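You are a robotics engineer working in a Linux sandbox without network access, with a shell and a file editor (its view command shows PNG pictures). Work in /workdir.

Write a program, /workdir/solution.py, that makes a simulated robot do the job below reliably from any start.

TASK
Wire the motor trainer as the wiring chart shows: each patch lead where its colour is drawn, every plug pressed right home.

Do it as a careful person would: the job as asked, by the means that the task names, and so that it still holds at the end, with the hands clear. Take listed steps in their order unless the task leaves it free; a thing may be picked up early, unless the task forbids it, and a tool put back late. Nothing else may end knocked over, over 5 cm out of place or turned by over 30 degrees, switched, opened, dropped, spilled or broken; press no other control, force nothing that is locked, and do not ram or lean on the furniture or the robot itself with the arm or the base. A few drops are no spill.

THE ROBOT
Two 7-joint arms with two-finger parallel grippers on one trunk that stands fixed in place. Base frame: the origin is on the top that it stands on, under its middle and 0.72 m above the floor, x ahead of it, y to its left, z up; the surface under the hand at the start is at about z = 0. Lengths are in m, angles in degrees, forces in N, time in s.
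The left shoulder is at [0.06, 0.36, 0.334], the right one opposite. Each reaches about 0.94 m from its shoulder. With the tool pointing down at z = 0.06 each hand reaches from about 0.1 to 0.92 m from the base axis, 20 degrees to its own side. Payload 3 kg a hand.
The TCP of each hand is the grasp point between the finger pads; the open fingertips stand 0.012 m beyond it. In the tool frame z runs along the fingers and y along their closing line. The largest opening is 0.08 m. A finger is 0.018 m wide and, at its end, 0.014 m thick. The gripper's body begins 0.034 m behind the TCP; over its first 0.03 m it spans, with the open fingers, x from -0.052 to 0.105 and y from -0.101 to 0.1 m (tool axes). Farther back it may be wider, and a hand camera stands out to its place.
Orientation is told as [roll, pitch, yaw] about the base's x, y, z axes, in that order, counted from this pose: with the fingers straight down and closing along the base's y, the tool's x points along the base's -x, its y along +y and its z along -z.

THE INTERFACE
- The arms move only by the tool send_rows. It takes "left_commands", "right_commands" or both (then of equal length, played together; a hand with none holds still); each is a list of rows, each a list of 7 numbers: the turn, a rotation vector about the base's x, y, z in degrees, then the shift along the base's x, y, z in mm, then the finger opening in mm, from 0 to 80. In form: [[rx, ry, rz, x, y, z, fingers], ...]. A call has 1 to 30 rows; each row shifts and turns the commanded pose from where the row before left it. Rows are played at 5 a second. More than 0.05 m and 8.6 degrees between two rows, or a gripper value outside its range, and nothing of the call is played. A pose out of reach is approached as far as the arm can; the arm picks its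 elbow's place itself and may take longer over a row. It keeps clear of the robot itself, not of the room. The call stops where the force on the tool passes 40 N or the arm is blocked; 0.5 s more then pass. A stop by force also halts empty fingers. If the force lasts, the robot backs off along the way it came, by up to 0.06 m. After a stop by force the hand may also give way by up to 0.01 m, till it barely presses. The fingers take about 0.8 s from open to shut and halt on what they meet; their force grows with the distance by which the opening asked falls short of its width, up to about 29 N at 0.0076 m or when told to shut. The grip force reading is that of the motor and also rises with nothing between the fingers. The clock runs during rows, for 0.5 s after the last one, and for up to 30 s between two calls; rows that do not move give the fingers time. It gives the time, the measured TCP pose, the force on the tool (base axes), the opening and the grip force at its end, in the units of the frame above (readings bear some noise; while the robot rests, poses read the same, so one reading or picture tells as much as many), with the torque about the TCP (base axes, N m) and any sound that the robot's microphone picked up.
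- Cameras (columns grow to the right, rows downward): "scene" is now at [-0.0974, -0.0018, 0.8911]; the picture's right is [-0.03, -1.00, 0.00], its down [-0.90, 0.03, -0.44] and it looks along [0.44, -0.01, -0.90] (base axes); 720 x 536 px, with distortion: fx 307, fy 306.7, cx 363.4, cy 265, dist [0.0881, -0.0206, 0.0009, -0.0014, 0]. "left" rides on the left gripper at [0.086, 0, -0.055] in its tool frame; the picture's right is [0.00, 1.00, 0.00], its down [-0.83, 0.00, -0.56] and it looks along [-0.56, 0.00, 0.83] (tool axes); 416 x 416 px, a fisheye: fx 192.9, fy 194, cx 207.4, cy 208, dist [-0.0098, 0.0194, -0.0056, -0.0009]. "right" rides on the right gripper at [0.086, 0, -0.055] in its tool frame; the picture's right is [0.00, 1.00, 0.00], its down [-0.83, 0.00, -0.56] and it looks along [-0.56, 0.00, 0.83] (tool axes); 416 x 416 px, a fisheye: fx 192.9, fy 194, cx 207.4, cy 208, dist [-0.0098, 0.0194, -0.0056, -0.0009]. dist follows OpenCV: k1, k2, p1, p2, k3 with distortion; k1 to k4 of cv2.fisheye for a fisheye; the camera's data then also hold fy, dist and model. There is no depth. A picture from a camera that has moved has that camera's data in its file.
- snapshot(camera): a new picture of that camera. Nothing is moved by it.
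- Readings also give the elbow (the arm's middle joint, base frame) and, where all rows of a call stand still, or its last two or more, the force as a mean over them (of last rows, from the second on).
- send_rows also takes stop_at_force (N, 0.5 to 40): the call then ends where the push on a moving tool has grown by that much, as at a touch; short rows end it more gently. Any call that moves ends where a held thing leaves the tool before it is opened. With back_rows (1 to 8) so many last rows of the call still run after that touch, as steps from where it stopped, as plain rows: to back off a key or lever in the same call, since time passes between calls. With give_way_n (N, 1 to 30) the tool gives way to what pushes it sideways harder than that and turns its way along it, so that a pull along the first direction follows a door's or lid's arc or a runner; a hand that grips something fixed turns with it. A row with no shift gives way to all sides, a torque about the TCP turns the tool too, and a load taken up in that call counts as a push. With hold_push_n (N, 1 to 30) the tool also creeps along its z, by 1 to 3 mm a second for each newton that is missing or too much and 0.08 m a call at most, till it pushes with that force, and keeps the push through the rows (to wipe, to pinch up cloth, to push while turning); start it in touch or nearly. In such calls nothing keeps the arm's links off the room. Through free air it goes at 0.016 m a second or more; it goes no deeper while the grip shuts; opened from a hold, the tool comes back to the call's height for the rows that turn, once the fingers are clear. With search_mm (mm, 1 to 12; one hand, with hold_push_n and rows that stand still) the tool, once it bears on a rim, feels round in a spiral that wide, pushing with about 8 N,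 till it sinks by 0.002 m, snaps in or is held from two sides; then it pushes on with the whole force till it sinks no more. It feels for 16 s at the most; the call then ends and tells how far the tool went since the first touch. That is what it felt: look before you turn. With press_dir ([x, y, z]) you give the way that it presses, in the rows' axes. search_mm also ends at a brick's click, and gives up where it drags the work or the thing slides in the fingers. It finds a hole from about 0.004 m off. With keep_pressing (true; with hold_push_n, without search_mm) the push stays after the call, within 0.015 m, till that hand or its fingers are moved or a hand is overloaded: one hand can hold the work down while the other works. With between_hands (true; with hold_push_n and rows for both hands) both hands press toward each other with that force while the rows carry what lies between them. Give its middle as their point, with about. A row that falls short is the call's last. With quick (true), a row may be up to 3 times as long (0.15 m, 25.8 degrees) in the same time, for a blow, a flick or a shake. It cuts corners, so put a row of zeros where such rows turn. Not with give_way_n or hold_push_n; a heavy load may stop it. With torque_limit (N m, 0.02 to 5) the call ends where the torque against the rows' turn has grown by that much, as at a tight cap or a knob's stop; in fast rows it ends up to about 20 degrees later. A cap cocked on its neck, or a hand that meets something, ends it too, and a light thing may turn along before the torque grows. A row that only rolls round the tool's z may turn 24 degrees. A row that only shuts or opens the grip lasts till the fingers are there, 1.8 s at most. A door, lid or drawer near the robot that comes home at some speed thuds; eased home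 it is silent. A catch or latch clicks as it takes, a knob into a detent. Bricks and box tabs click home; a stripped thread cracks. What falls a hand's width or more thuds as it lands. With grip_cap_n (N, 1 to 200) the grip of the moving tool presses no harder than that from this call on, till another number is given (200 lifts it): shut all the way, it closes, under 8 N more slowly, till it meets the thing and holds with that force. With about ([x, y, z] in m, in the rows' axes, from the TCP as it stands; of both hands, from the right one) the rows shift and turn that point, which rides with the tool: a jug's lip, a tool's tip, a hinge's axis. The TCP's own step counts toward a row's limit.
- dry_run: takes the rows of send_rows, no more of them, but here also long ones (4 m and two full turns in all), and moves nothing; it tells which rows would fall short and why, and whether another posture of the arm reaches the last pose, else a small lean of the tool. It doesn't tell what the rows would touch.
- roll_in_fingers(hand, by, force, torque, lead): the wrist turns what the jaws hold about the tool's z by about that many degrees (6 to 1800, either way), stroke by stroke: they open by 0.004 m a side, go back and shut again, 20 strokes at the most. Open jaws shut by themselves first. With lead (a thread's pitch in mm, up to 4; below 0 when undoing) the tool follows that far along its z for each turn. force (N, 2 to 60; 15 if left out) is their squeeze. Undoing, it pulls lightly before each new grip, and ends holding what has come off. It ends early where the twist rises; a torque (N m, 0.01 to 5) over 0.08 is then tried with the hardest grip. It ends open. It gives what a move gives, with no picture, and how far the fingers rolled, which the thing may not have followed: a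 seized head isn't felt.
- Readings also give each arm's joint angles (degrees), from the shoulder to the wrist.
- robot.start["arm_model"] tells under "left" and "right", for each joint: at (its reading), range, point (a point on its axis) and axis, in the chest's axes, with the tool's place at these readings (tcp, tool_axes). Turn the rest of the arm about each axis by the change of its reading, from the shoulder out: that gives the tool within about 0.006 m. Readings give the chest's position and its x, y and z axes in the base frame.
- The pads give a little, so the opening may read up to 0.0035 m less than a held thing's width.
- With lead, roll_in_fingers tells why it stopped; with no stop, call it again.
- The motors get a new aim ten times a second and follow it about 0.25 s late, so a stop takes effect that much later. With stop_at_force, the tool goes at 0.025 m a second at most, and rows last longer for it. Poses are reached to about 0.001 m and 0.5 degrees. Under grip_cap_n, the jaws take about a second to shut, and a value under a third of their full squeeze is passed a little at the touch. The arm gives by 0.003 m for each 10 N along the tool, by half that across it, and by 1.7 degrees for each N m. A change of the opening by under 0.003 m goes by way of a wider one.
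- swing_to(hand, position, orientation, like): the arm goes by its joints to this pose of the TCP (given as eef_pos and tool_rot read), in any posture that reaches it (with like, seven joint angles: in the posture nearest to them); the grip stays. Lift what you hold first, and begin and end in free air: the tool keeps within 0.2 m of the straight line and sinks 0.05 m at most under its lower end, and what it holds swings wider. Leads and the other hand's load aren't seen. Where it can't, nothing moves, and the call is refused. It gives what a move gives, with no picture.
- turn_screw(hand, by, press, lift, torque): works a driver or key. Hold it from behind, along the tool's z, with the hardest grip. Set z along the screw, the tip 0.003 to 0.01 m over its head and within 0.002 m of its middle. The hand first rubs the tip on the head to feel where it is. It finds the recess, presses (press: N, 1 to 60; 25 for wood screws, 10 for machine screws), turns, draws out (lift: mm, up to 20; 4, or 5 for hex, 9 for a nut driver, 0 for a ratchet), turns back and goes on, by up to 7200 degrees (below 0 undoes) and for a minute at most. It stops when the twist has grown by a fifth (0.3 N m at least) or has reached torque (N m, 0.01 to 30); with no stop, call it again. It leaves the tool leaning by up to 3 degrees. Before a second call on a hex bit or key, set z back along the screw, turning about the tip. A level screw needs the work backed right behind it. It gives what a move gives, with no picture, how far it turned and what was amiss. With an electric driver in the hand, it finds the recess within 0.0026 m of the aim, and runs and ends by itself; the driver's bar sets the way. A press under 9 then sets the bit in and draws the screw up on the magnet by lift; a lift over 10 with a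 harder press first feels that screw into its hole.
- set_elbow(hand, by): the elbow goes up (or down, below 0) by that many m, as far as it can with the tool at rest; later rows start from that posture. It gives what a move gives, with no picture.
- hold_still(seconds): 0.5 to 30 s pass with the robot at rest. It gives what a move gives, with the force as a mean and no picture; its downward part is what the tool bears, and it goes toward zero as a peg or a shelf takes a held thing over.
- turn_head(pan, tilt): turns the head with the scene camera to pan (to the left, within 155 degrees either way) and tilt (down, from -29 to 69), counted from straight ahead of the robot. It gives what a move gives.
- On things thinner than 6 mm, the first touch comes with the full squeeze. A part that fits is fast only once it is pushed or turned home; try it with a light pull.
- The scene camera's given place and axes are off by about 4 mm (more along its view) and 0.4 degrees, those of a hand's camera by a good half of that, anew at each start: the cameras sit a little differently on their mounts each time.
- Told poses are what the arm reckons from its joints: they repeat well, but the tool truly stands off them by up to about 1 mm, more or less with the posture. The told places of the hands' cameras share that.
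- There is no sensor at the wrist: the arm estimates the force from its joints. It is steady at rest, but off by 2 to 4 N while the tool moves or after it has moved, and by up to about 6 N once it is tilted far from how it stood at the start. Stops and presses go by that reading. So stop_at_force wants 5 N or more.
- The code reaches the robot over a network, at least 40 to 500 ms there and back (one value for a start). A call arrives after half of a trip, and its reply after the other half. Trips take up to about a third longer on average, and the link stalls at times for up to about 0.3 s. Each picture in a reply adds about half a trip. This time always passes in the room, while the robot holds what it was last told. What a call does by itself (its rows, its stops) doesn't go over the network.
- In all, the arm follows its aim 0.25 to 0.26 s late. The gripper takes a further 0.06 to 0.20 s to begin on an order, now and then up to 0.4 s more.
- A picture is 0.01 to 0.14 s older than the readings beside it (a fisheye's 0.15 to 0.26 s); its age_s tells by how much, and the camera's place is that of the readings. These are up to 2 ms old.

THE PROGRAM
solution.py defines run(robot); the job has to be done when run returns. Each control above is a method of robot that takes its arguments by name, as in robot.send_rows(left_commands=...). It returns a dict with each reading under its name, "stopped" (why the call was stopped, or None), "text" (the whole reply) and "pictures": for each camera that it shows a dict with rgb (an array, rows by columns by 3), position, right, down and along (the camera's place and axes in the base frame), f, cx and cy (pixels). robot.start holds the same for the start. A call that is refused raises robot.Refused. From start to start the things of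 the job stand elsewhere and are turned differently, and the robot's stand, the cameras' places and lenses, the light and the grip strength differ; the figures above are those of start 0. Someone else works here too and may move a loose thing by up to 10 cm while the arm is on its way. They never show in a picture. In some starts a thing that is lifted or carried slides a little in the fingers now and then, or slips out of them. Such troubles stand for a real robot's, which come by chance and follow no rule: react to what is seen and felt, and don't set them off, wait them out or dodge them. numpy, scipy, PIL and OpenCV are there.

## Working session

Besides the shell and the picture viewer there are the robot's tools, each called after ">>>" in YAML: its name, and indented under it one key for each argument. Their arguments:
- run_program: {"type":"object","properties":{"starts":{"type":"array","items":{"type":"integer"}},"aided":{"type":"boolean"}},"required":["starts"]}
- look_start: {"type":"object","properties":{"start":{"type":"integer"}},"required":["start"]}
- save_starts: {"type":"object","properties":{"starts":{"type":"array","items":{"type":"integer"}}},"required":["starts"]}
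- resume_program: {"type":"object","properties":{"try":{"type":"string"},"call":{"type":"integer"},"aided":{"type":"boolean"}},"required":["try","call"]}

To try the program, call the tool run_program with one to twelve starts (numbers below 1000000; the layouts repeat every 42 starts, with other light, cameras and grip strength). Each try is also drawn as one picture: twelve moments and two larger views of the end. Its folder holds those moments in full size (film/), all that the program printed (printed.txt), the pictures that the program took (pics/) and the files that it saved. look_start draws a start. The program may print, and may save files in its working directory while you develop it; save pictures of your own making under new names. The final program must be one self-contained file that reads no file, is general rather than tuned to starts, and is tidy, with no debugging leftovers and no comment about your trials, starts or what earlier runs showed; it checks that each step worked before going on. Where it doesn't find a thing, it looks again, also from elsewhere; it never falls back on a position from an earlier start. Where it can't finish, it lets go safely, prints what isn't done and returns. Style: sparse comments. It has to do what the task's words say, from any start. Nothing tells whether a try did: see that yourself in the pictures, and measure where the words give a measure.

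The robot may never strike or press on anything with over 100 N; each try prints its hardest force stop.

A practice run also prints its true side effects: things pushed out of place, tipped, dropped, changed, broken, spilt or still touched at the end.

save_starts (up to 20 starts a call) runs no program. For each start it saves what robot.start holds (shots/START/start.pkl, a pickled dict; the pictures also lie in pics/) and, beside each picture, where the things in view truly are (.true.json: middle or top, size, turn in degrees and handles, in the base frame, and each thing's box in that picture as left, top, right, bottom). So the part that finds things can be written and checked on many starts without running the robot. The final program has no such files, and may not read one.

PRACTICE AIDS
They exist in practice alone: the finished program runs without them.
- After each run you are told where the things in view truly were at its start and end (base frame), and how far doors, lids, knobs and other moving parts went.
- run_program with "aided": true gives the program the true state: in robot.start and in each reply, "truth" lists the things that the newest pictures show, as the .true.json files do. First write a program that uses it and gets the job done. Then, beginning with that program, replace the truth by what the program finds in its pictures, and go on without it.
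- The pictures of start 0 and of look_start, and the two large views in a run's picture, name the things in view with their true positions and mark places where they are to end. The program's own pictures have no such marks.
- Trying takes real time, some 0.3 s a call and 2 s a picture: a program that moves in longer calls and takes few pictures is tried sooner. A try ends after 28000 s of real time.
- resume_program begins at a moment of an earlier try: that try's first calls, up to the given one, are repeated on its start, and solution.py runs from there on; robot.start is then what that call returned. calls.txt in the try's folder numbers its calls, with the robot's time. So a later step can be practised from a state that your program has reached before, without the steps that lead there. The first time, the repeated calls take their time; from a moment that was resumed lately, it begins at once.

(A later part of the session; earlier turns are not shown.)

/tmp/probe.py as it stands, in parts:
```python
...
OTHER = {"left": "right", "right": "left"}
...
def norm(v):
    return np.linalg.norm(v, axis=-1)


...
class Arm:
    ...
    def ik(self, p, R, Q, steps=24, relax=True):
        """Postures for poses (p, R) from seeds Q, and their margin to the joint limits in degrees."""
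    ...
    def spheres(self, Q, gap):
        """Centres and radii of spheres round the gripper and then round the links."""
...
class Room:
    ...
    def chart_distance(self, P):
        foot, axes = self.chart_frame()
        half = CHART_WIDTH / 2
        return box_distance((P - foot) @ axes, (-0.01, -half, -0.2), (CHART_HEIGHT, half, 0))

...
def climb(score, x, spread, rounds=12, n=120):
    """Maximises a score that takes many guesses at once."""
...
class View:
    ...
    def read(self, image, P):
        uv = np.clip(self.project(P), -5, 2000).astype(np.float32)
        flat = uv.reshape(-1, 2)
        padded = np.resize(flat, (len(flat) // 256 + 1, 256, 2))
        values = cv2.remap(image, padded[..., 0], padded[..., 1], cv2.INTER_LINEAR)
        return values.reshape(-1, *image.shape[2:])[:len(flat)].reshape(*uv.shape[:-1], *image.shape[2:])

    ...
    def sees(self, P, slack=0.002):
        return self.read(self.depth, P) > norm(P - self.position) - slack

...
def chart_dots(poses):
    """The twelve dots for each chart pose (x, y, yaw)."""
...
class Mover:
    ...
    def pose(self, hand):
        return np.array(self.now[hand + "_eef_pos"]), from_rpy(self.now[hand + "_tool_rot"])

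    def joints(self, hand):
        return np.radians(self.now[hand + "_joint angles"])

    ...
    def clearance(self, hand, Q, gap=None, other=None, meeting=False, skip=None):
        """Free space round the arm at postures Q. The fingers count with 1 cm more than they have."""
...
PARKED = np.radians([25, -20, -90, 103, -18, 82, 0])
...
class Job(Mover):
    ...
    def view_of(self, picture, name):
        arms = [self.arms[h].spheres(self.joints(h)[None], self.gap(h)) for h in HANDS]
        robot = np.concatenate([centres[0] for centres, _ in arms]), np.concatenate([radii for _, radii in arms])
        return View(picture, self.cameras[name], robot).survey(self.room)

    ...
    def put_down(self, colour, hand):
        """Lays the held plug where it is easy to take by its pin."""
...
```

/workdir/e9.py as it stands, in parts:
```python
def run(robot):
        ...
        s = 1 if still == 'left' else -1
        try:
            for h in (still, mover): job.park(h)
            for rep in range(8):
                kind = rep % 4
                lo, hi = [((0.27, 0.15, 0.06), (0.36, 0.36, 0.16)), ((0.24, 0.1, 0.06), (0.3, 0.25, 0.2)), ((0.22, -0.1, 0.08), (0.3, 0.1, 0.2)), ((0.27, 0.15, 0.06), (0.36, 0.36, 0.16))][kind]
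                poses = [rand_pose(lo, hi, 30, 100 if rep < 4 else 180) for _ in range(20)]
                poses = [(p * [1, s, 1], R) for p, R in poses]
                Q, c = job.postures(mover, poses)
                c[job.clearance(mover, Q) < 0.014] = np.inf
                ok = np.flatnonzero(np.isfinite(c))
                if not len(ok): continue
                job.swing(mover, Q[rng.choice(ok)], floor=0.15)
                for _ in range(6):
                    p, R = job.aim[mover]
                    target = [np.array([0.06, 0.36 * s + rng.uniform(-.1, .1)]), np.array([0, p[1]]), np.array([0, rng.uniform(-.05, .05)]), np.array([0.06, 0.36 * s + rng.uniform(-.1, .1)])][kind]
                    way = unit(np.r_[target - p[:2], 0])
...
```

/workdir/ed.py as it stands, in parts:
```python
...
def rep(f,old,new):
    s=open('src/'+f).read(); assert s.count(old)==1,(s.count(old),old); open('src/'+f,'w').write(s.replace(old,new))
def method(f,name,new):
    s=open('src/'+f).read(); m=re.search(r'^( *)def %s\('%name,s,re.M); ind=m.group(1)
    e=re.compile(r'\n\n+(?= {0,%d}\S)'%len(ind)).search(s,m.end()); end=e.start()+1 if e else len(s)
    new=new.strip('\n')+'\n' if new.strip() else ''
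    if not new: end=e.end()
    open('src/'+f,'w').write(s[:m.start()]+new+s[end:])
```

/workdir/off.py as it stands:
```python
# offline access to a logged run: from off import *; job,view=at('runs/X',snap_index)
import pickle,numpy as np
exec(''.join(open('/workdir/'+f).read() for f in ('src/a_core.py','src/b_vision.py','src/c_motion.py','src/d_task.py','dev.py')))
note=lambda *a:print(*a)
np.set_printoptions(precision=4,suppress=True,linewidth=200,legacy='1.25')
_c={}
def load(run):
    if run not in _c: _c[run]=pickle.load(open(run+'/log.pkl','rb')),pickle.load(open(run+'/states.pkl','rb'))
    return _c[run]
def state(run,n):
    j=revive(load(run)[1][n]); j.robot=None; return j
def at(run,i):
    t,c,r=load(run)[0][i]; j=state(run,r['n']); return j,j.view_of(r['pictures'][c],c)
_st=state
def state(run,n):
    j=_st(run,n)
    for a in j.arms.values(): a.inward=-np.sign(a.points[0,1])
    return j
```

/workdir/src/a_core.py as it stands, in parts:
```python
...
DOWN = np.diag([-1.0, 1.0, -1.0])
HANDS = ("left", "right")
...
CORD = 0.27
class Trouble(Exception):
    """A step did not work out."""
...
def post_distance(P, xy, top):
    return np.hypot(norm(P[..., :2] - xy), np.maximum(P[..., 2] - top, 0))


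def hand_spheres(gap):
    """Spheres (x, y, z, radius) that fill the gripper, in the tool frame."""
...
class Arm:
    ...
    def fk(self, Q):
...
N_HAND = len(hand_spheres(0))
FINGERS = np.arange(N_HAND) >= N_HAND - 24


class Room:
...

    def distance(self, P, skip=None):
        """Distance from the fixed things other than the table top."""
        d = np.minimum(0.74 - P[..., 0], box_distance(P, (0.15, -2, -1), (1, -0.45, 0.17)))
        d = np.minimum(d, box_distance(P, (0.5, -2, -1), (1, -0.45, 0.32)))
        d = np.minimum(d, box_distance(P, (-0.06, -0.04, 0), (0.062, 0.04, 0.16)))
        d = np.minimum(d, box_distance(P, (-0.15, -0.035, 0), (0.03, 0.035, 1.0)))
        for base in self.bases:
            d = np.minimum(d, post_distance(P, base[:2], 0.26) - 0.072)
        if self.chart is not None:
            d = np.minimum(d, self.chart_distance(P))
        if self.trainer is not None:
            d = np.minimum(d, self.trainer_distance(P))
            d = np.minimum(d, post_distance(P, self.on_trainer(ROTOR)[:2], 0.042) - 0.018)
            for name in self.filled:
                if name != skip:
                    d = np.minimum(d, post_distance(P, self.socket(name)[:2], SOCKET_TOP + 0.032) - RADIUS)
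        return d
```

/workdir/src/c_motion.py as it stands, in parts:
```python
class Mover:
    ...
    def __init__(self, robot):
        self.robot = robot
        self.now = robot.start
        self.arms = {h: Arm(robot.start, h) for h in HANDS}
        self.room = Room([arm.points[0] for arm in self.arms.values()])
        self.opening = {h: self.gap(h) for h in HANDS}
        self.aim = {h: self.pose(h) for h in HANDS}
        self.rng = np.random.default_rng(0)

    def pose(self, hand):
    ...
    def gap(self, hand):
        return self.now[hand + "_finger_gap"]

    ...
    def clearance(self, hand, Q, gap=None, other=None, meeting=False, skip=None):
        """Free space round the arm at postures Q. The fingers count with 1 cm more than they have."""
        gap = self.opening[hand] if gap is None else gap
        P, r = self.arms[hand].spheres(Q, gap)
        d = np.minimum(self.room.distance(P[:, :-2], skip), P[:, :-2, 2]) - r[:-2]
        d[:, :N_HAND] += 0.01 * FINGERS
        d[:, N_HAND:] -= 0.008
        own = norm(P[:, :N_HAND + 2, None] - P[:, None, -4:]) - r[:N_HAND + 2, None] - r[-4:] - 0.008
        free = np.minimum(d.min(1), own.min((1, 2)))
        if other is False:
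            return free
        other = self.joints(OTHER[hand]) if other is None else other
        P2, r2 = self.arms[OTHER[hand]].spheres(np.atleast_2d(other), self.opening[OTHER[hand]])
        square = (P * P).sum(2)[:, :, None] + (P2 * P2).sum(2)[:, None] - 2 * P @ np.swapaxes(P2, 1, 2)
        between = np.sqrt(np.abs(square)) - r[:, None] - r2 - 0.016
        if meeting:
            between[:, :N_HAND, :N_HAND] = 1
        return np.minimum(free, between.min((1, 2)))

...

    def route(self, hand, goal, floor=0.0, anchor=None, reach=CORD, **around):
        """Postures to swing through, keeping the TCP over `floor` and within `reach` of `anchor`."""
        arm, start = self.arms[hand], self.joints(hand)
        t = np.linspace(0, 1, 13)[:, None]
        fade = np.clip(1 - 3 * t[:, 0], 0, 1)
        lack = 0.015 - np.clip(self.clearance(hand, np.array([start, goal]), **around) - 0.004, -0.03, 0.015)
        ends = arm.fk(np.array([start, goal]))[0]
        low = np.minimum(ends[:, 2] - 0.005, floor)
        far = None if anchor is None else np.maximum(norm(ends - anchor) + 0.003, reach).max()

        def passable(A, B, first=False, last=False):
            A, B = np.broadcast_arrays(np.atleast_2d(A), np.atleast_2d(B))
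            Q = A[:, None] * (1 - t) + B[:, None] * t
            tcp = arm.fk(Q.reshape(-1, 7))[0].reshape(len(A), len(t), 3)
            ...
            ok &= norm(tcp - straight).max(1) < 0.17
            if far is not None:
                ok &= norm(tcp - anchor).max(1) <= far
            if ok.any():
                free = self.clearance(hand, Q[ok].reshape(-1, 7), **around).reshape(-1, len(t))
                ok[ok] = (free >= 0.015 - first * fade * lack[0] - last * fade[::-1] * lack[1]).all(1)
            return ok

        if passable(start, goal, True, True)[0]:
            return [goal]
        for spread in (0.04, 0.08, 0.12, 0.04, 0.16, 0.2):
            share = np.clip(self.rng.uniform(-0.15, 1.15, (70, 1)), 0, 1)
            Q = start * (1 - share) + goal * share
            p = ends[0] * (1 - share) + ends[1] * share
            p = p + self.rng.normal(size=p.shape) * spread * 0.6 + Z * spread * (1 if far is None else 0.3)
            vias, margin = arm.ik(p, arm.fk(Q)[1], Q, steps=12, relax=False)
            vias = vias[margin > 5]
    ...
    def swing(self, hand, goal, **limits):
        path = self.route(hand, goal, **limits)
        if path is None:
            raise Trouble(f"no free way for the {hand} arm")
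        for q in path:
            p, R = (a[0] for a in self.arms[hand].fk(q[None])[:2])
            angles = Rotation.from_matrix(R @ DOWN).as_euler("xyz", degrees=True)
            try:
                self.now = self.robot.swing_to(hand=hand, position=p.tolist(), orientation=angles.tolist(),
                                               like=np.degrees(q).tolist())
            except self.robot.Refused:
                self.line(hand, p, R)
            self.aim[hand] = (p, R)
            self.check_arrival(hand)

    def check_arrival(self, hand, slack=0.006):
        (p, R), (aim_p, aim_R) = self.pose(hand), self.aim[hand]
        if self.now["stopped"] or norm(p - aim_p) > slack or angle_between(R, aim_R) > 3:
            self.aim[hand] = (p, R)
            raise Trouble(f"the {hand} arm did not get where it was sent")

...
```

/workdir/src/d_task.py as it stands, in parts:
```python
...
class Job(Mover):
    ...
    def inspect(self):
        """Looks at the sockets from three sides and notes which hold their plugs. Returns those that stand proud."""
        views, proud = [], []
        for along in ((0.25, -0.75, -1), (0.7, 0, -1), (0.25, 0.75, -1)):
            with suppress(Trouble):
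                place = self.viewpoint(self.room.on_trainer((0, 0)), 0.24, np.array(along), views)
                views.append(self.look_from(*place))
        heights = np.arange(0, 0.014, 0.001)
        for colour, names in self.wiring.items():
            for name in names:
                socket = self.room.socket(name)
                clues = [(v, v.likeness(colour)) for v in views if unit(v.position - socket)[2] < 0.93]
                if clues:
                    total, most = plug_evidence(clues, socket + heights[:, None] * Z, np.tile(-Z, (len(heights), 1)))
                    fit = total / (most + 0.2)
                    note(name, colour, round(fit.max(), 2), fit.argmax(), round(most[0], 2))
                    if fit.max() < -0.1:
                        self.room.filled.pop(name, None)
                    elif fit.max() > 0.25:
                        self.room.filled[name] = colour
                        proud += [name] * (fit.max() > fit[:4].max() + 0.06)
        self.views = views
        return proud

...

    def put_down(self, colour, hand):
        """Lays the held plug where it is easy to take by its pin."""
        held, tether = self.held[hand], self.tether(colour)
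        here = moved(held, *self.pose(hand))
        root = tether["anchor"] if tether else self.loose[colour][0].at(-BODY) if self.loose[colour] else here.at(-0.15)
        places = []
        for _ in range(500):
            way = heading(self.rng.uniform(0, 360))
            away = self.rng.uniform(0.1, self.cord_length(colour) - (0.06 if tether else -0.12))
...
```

View /workdir/v/a.png

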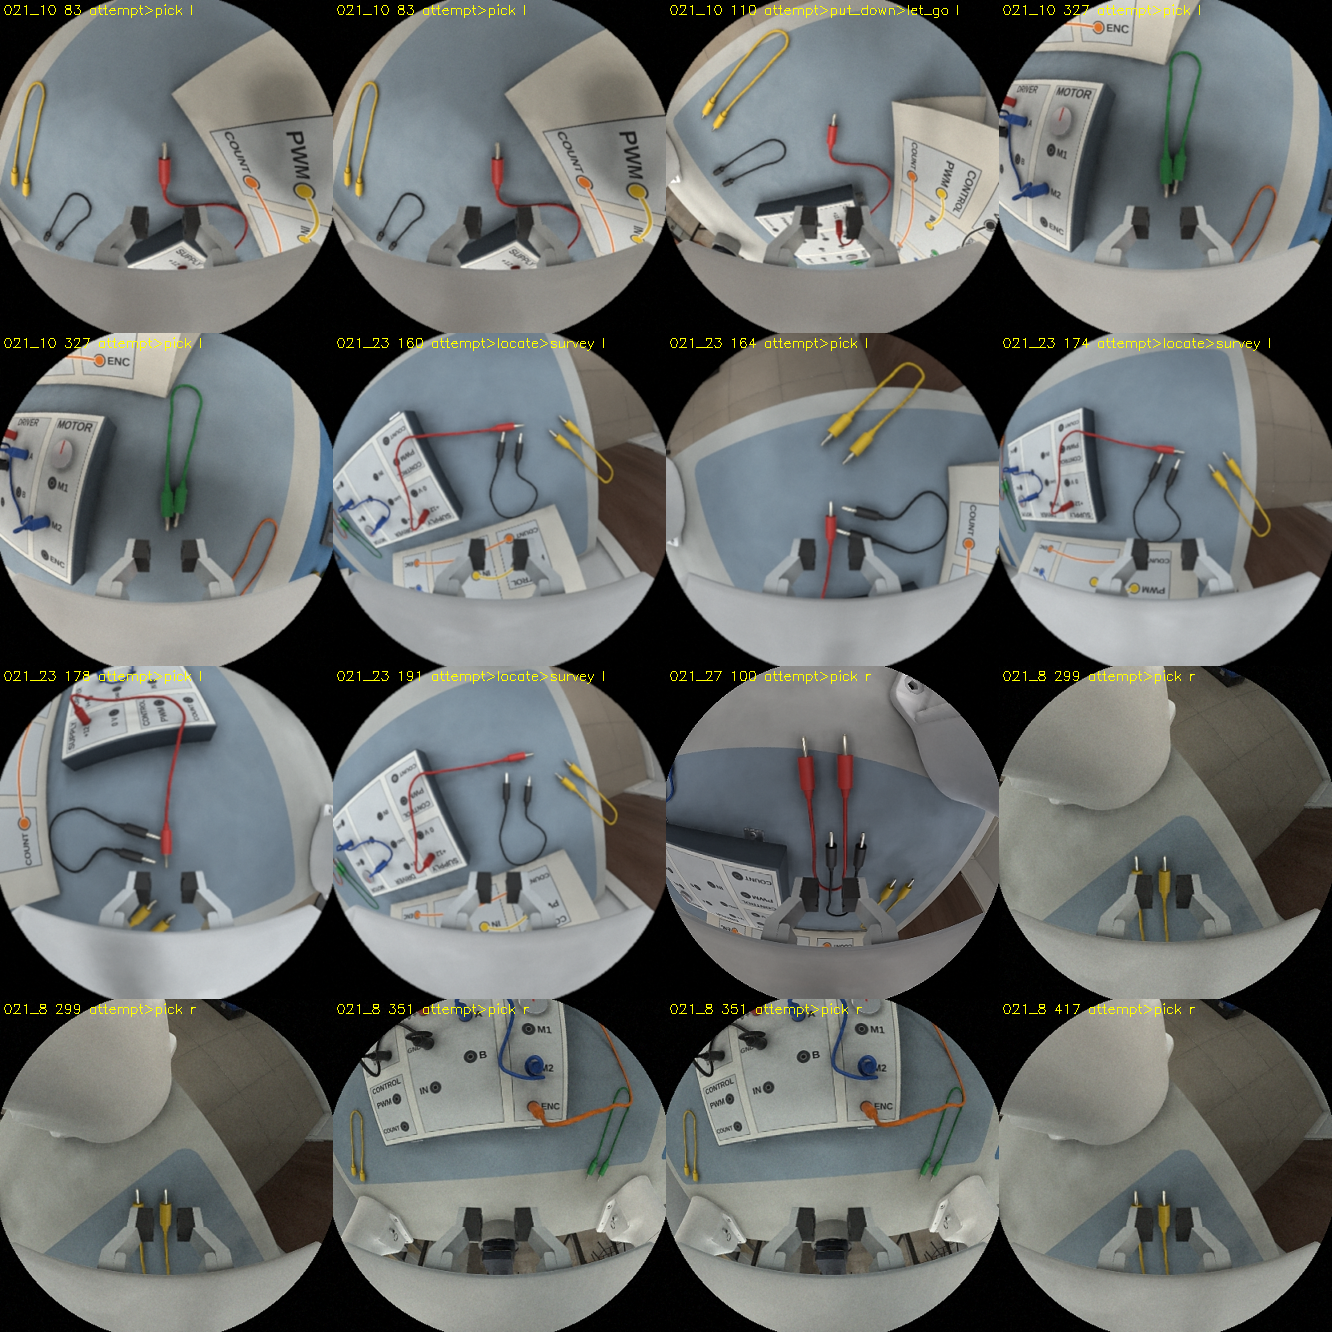

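```bash
cd /workdir && python3 - <<'EOF'
from off import *
j=state('runs/021_start27',115)
q=j.joints('left'); print(np.degrees(q), np.degrees(j.arms['left'].limits).T, j.clearance('left',q[None]), j.pose('left')[0], j.joints('right')-PARKED)
p,R=j.pose('left')
for w in (Z,-R[:,2],X): print(j.arms['left'].ik((p+0.05*w)[None],R[None],q[None],steps=10,relax=False))
for s in (2,8,10,23,27):
    run=f'runs/021_start{s}'; L=load(run)[0]; views=[]
    j=state(run,38)
    for i,(t,c,r) in enumerate(L):
        if t.startswith('study') and c!='scene': views.append(j.view_of(r['pictures'][c],c))
    maps=[]
    for v in views:
        size=0.0085*v.f[0]/norm(v.position-[0.58,0,0.12])
        ink=-np.log((v.rgb/v.camera.white).min(2)+20).astype(np.float32)
        sp=cv2.GaussianBlur(ink,(0,0),0.7*size)-cv2.GaussianBlur(ink,(0,0),1.6*size)
        seen=v.sees(chart_dots(j.room.chart[None])[0],0.03)
        maps.append((v,np.sqrt(np.clip(sp,0,0.25)),seen))
    x,val=climb(lambda P:sum((v.read(sp,chart_dots(P))*seen).sum(1) for v,sp,seen in maps),j.room.chart,(0.004,0.004,1))
    print(s,j.room.chart,x-j.room.chart,val/sum(m[2].sum() for m in maps),[int(m[2].sum()) for m in maps])
j=state('runs/021_start10',85); P,r=j.arms['left'].spheres(j.joints('left')[None],0.024); d=j.room.chart_distance(P[0])-r; print(d.min(),d.argmin(),P[0,d.argmin()], j.clearance('left',j.joints('left')[None]))
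j=state('runs/021_start23',166); print([(c,[(p.face,p.pin) for p in j.loose[c]]) for c in ('red','black')], j.pose('left'))
EOF
```

```text
[124.7  35.3 -40.9 123.2  57.3  28.4 118.6] [[-164.  -99. -164.    6. -164.  -33. -209.]
 [ 164.   99.  164.  174.  164.  179.  119.]] [-0.0923] [ 0.147  -0.2147  0.0867] [-0.0035  0.007  -0.0017  0.0017  0.007  -0.0035 -0.0017]
(array([[ 2.2569,  0.5056, -0.8187,  2.1861,  0.8439,  0.5449,  2.1816]]), array([-5.9979]))
(array([[ 2.2681,  0.4861, -0.827 ,  2.2191,  0.8475,  0.5288,  2.1685]]), array([-5.2483]))
(array([[ 2.0918,  0.6455, -0.7299,  2.1103,  1.0195,  0.5413,  1.9775]]), array([5.6987]))
2 [ 0.533   0.0385 -1.4947] [-0.0022 -0.0013 -1.0448] 0.2285350987940659 [10, 7, 12, 6, 9, 6, 12, 6, 12, 1]
8 [0.5426 0.0279 0.3116] [-0.0039 -0.0058  1.4732] 0.24165236949920654 [9, 6, 12, 6, 9, 6, 12, 6, 12, 2]
10 [ 0.535   0.0567 -3.8903] [-0.0045 -0.     -1.2036] 0.24919446309407553 [10, 7, 12, 6, 9, 6, 12, 5, 12, 2]
23 [ 0.5223  0.0933 -1.2889] [-0.0054  0.0066  0.499 ] 0.21881882541150932 [10, 7, 12, 7, 10, 7, 12, 5, 12, 1]
27 [0.4741 0.1644 3.6889] [-0.0078  0.0055  0.5942] 0.23251770704220504 [9, 5, 11, 6, 9, 7, 12, 5, 12, 2]
0.008927341931033934 21 [0.5562 0.1549 0.069 ] [0.0089]
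[('red', [(array([0.3579, 0.2802, 0.0065]), array([0.1913, 0.9814, 0.0152]))]), ('black', [(array([0.3846, 0.2808, 0.0055]), array([-0.8999,  0.4361,  0.0002])), (array([0.3717, 0.2541, 0.0058]), array([-0.8945,  0.4469,  0.0106]))])] (array([0.3575, 0.2722, 0.0215]), array([[ 0.1861,  0.9817,  0.0406],
       [ 0.9572, -0.1904,  0.2178],
       [ 0.2215, -0.0017, -0.9751]]))
```

```bash
cd /workdir && cat > t15.py <<'EOF'
from off import *
import sys
def dbg(run,n,colour,hand):
    self=state(run,n); self.barred=[]
    held, tether = self.held[hand], self.tether(colour)
    print('held',held.face,held.pin,self.pose(hand)[0],np.degrees(self.joints(hand)).round(),tether,[(p.face) for p in self.loose[colour]], 'other', np.degrees(self.joints(OTHER[hand])).round())
    real=self.good_places
    def gp(*a,**k):
        r=real(*a,**k); print('places',len(r)); return r
    self.good_places=gp
    for name in ('postures','lead_in','route'):
        def wrap(name=name,f=getattr(self,name)):
            def g(*a,**k):
                r=f(*a,**k)
                if sys._getframe(1).f_code.co_name=='put_down': print('  ',name,r[1] if name=='postures' else r is not None, end='')
                return r
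            setattr(self,name,g)
        wrap()
    def sw(*a,**k): raise SystemError
    self.swing=sw
    try: self.put_down(colour,hand)
    except SystemError: print('OK')
    except Trouble as t: print(t)
dbg('runs/021_start23',183,'red','left')
dbg('runs/021_start2',475,'green','right')
dbg('runs/021_start2',527,'green','left')
dbg('runs/021_start2',561,'green','right')
EOF
python3 t15.py
```

```text
held [ 0.0074 -0.      0.0201] [-0.8084  0.     -0.5886] [0.3614 0.3004 0.1099] [ 10.  -3. -12. 163.  55.  46.  28.] {'anchor': array([0.425 , 0.0986, 0.08  ]), 'reach': 0.23} [] other [ 25. -20. -90. 103. -18.  82.  -0.]
places 8
   postures [1.2777]   lead_in False   postures [1.5439]   lead_in False   postures [inf]   postures [1.5718]   lead_in False   postures [inf]   postures [1.1975]   lead_in False   postures [inf]   postures [1.6704]   lead_in Falseno place to lay the red plug
held [-0.0075 -0.      0.0213] [ 0.4167 -0.     -0.909 ] [ 0.4102 -0.0098  0.4548] [ 11. -21.  17. 130.  55.  70. -89.] {} [array([ 0.4232, -0.1705,  0.0058])] other [ 25. -19. -90. 103. -17.  82.  -1.]
places 8
   postures [inf]   postures [inf]   postures [inf]   postures [inf]   postures [inf]   postures [inf]   postures [inf]   postures [inf]no place to lay the green plug
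held [-0.0051 -0.      0.0187] [ 0.6024 -0.     -0.7982] [ 0.4304 -0.0437  0.4494] [ 62. -18. -19. 131.  47.  41. -64.] {} [] other [ 25. -20. -90. 103. -18.  82.  -0.]
places 8
   postures [inf]   postures [inf]   postures [inf]   postures [inf]   postures [inf]   postures [inf]   postures [inf]   postures [inf]no place to lay the green plug
held [ 0.0105 -0.      0.0187] [-0.6216 -0.     -0.7833] [ 0.4098 -0.057   0.4293] [ 11. -24.  10. 139.  66.  73.  67.] {} [] other [ 25. -20. -90. 103. -18.  82.  -1.]
places 8
   postures [1.1224]   lead_in True   route TrueOK
```

```bash
cd /workdir && cp -r src src_v21 && python3 - <<'EOF'
from ed import *
rep('a_core.py','''    def distance(self, P, skip=None):
''','''    def reserve(self, P):
        """Distance from what needs a wider berth: the chart, and the zones that the robot keeps round its bases."""
        zones = [post_distance(P, base[:2], 0.13) - 0.108 for base in self.bases]
        return np.min(zones + ([] if self.chart is None else [self.chart_distance(P) - 0.008]), 0)

    def distance(self, P, skip=None):
''')
rep('c_motion.py','''        self.rng = np.random.default_rng(0)
''','''        self.barred = {h: [] for h in HANDS}
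        self.rng = np.random.default_rng(0)
''')
rep('c_motion.py','''        d[:, N_HAND:] -= 0.008
''','''        d[:, N_HAND:] -= 0.008
        d = np.minimum(d, self.room.reserve(P[:, :-2]) - r[:-2])
''')
rep('c_motion.py','''        if other is False:
''','''        for marks in self.barred[hand]:
            free = np.where(norm(P[:, MARKS] - marks).max(1) < 0.018, np.minimum(free, 0), free)
        if other is False:
''')
rep('a_core.py','''FINGERS = np.arange(N_HAND) >= N_HAND - 24
''','''FINGERS = np.arange(N_HAND) >= N_HAND - 24
MARKS = [0, 10, 31]
''')
rep('c_motion.py','''np.clip(self.clearance(hand, np.array([start, goal]), **around) - 0.004, -0.03, 0.015)''','''np.minimum(self.clearance(hand, np.array([start, goal]), **around) - 0.004, 0.015)''')
rep('c_motion.py','''def route(self, hand, goal, floor=0.0, anchor=None, reach=CORD, **around):''','''def route(self, hand, goal, floor=0.0, anchor=None, reach=CORD, direct=True, **around):''')
rep('c_motion.py','''        if passable(start, goal, True, True)[0]:''','''        if direct and passable(start, goal, True, True)[0]:''')
method('c_motion.py','swing','''
    def hop(self, hand, q):
        p, R = (a[0] for a in self.arms[hand].fk(q[None])[:2])
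        angles = Rotation.from_matrix(R @ DOWN).as_euler("xyz", degrees=True)
        try:
            self.now = self.robot.swing_to(hand=hand, position=p.tolist(), orientation=angles.tolist(),
                                           like=np.degrees(q).tolist())
        except self.robot.Refused:
            self.bar(hand, p, R)
            return False
        self.aim[hand] = (p, R)
        self.check_arrival(hand)
        return True

    def swing(self, hand, goal, **limits):
        for direct in (True, False, False):
            path = self.route(hand, goal, direct=direct, **limits)
            if path and all(self.hop(hand, q) for q in path):
                return
        raise Trouble(f"no free way for the {hand} arm")

    def bar(self, hand, p, R):
        """Keeps later plans away from a pose that the arm could not reach."""
        self.barred[hand].append(p + hand_spheres(0)[MARKS, :3] @ R.T)
''')
rep('c_motion.py','''            self.aim[hand] = (p, R)
            raise Trouble(f"the {hand} arm did not''','''            self.aim[hand] = (p, R)
            self.bar(hand, aim_p, aim_R)
            raise Trouble(f"the {hand} arm did not''')
rep('c_motion.py','''self.opening = {h: self.gap(h) for h in HANDS}''','''self.opening = {h: min(self.gap(h), 0.079) for h in HANDS}''')
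rep('d_task.py','''                        proud += [name] * (fit.max() > fit[:4].max() + 0.06)
''','''                        if fit.max() > fit[:4].max() + 0.06:
                            proud.append(name)
''')
EOF
python3 -c "
from off import *
print(hand_spheres(0)[MARKS])"; sed -i "s/    for a in j.arms.values(): a.inward=.*/    j.__dict__.setdefault('barred',{h:[] for h in HANDS})/" off.py; cat t4.py
```

```text
[[-0.008 -0.088 -0.047  0.013]
 [-0.008  0.088 -0.047  0.013]
 [ 0.086  0.    -0.055  0.021]]
import pickle,time,json,sys
for f in ('a_core','b_vision','c_motion','d_task'): exec(open(f'src/{f}.py').read())
note=lambda *a:None
np.set_printoptions(precision=3,suppress=True,linewidth=170)
WIRING=dict(red=['+12','V+'],black=['0 V','GND'],yellow=['PWM','IN'],blue=['A','M2'],green=['B','M1'],orange=['COUNT','ENC'])
def setup(s):
    class Rb: start=pickle.load(open(f'shots/{s}/start.pkl','rb'))
    j=Job(Rb); v=j.view_of(Rb.start['pictures']['scene'],'scene'); j.room.trainer=find_trainer(v); j.room.chart=find_chart(v); j.wiring=WIRING
    j.now=dict(j.now)
    for h in HANDS: j.parked[h]=j.postures(h,[(np.array(PARK[h]),DOWN)],other=False)[0][0]; j.now[h+'_joint angles']=np.degrees(j.parked[h]); j.opening[h]=0.022
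    for t in json.load(open(f'shots/{s}/pics/000_scene.true.json'))['things']:
        if 'plug' in t['name']:
            u=-heading(t['yaw']+90); j.loose[t['name'].split()[0]].append(Plug(np.array([*t['centre'][:2],0.0055])+0.01*u,u))
    return j
if __name__=='__main__':
  for s in range(int(sys.argv[1]),int(sys.argv[2])):
    j=setup(s); out=[]; t=time.time()
    for c,P in j.loose.items():
        o=''
        for p in P:
            g=j.plan_grasp(c,p,HANDS)
            if g: o+=' %s%.1f'%(g.hand[0],g.cost)
            else:
                g=j.plan_grasp(c,p,HANDS,True); o+=' [%s %.2f,%.2f]'%('tow'+g.hand[0] if g else 'NONE',*p.face[:2])
        out.append(c[:3]+o)
    print(s,' | '.join(out),'%.0f'%(time.time()-t),flush=True)
```

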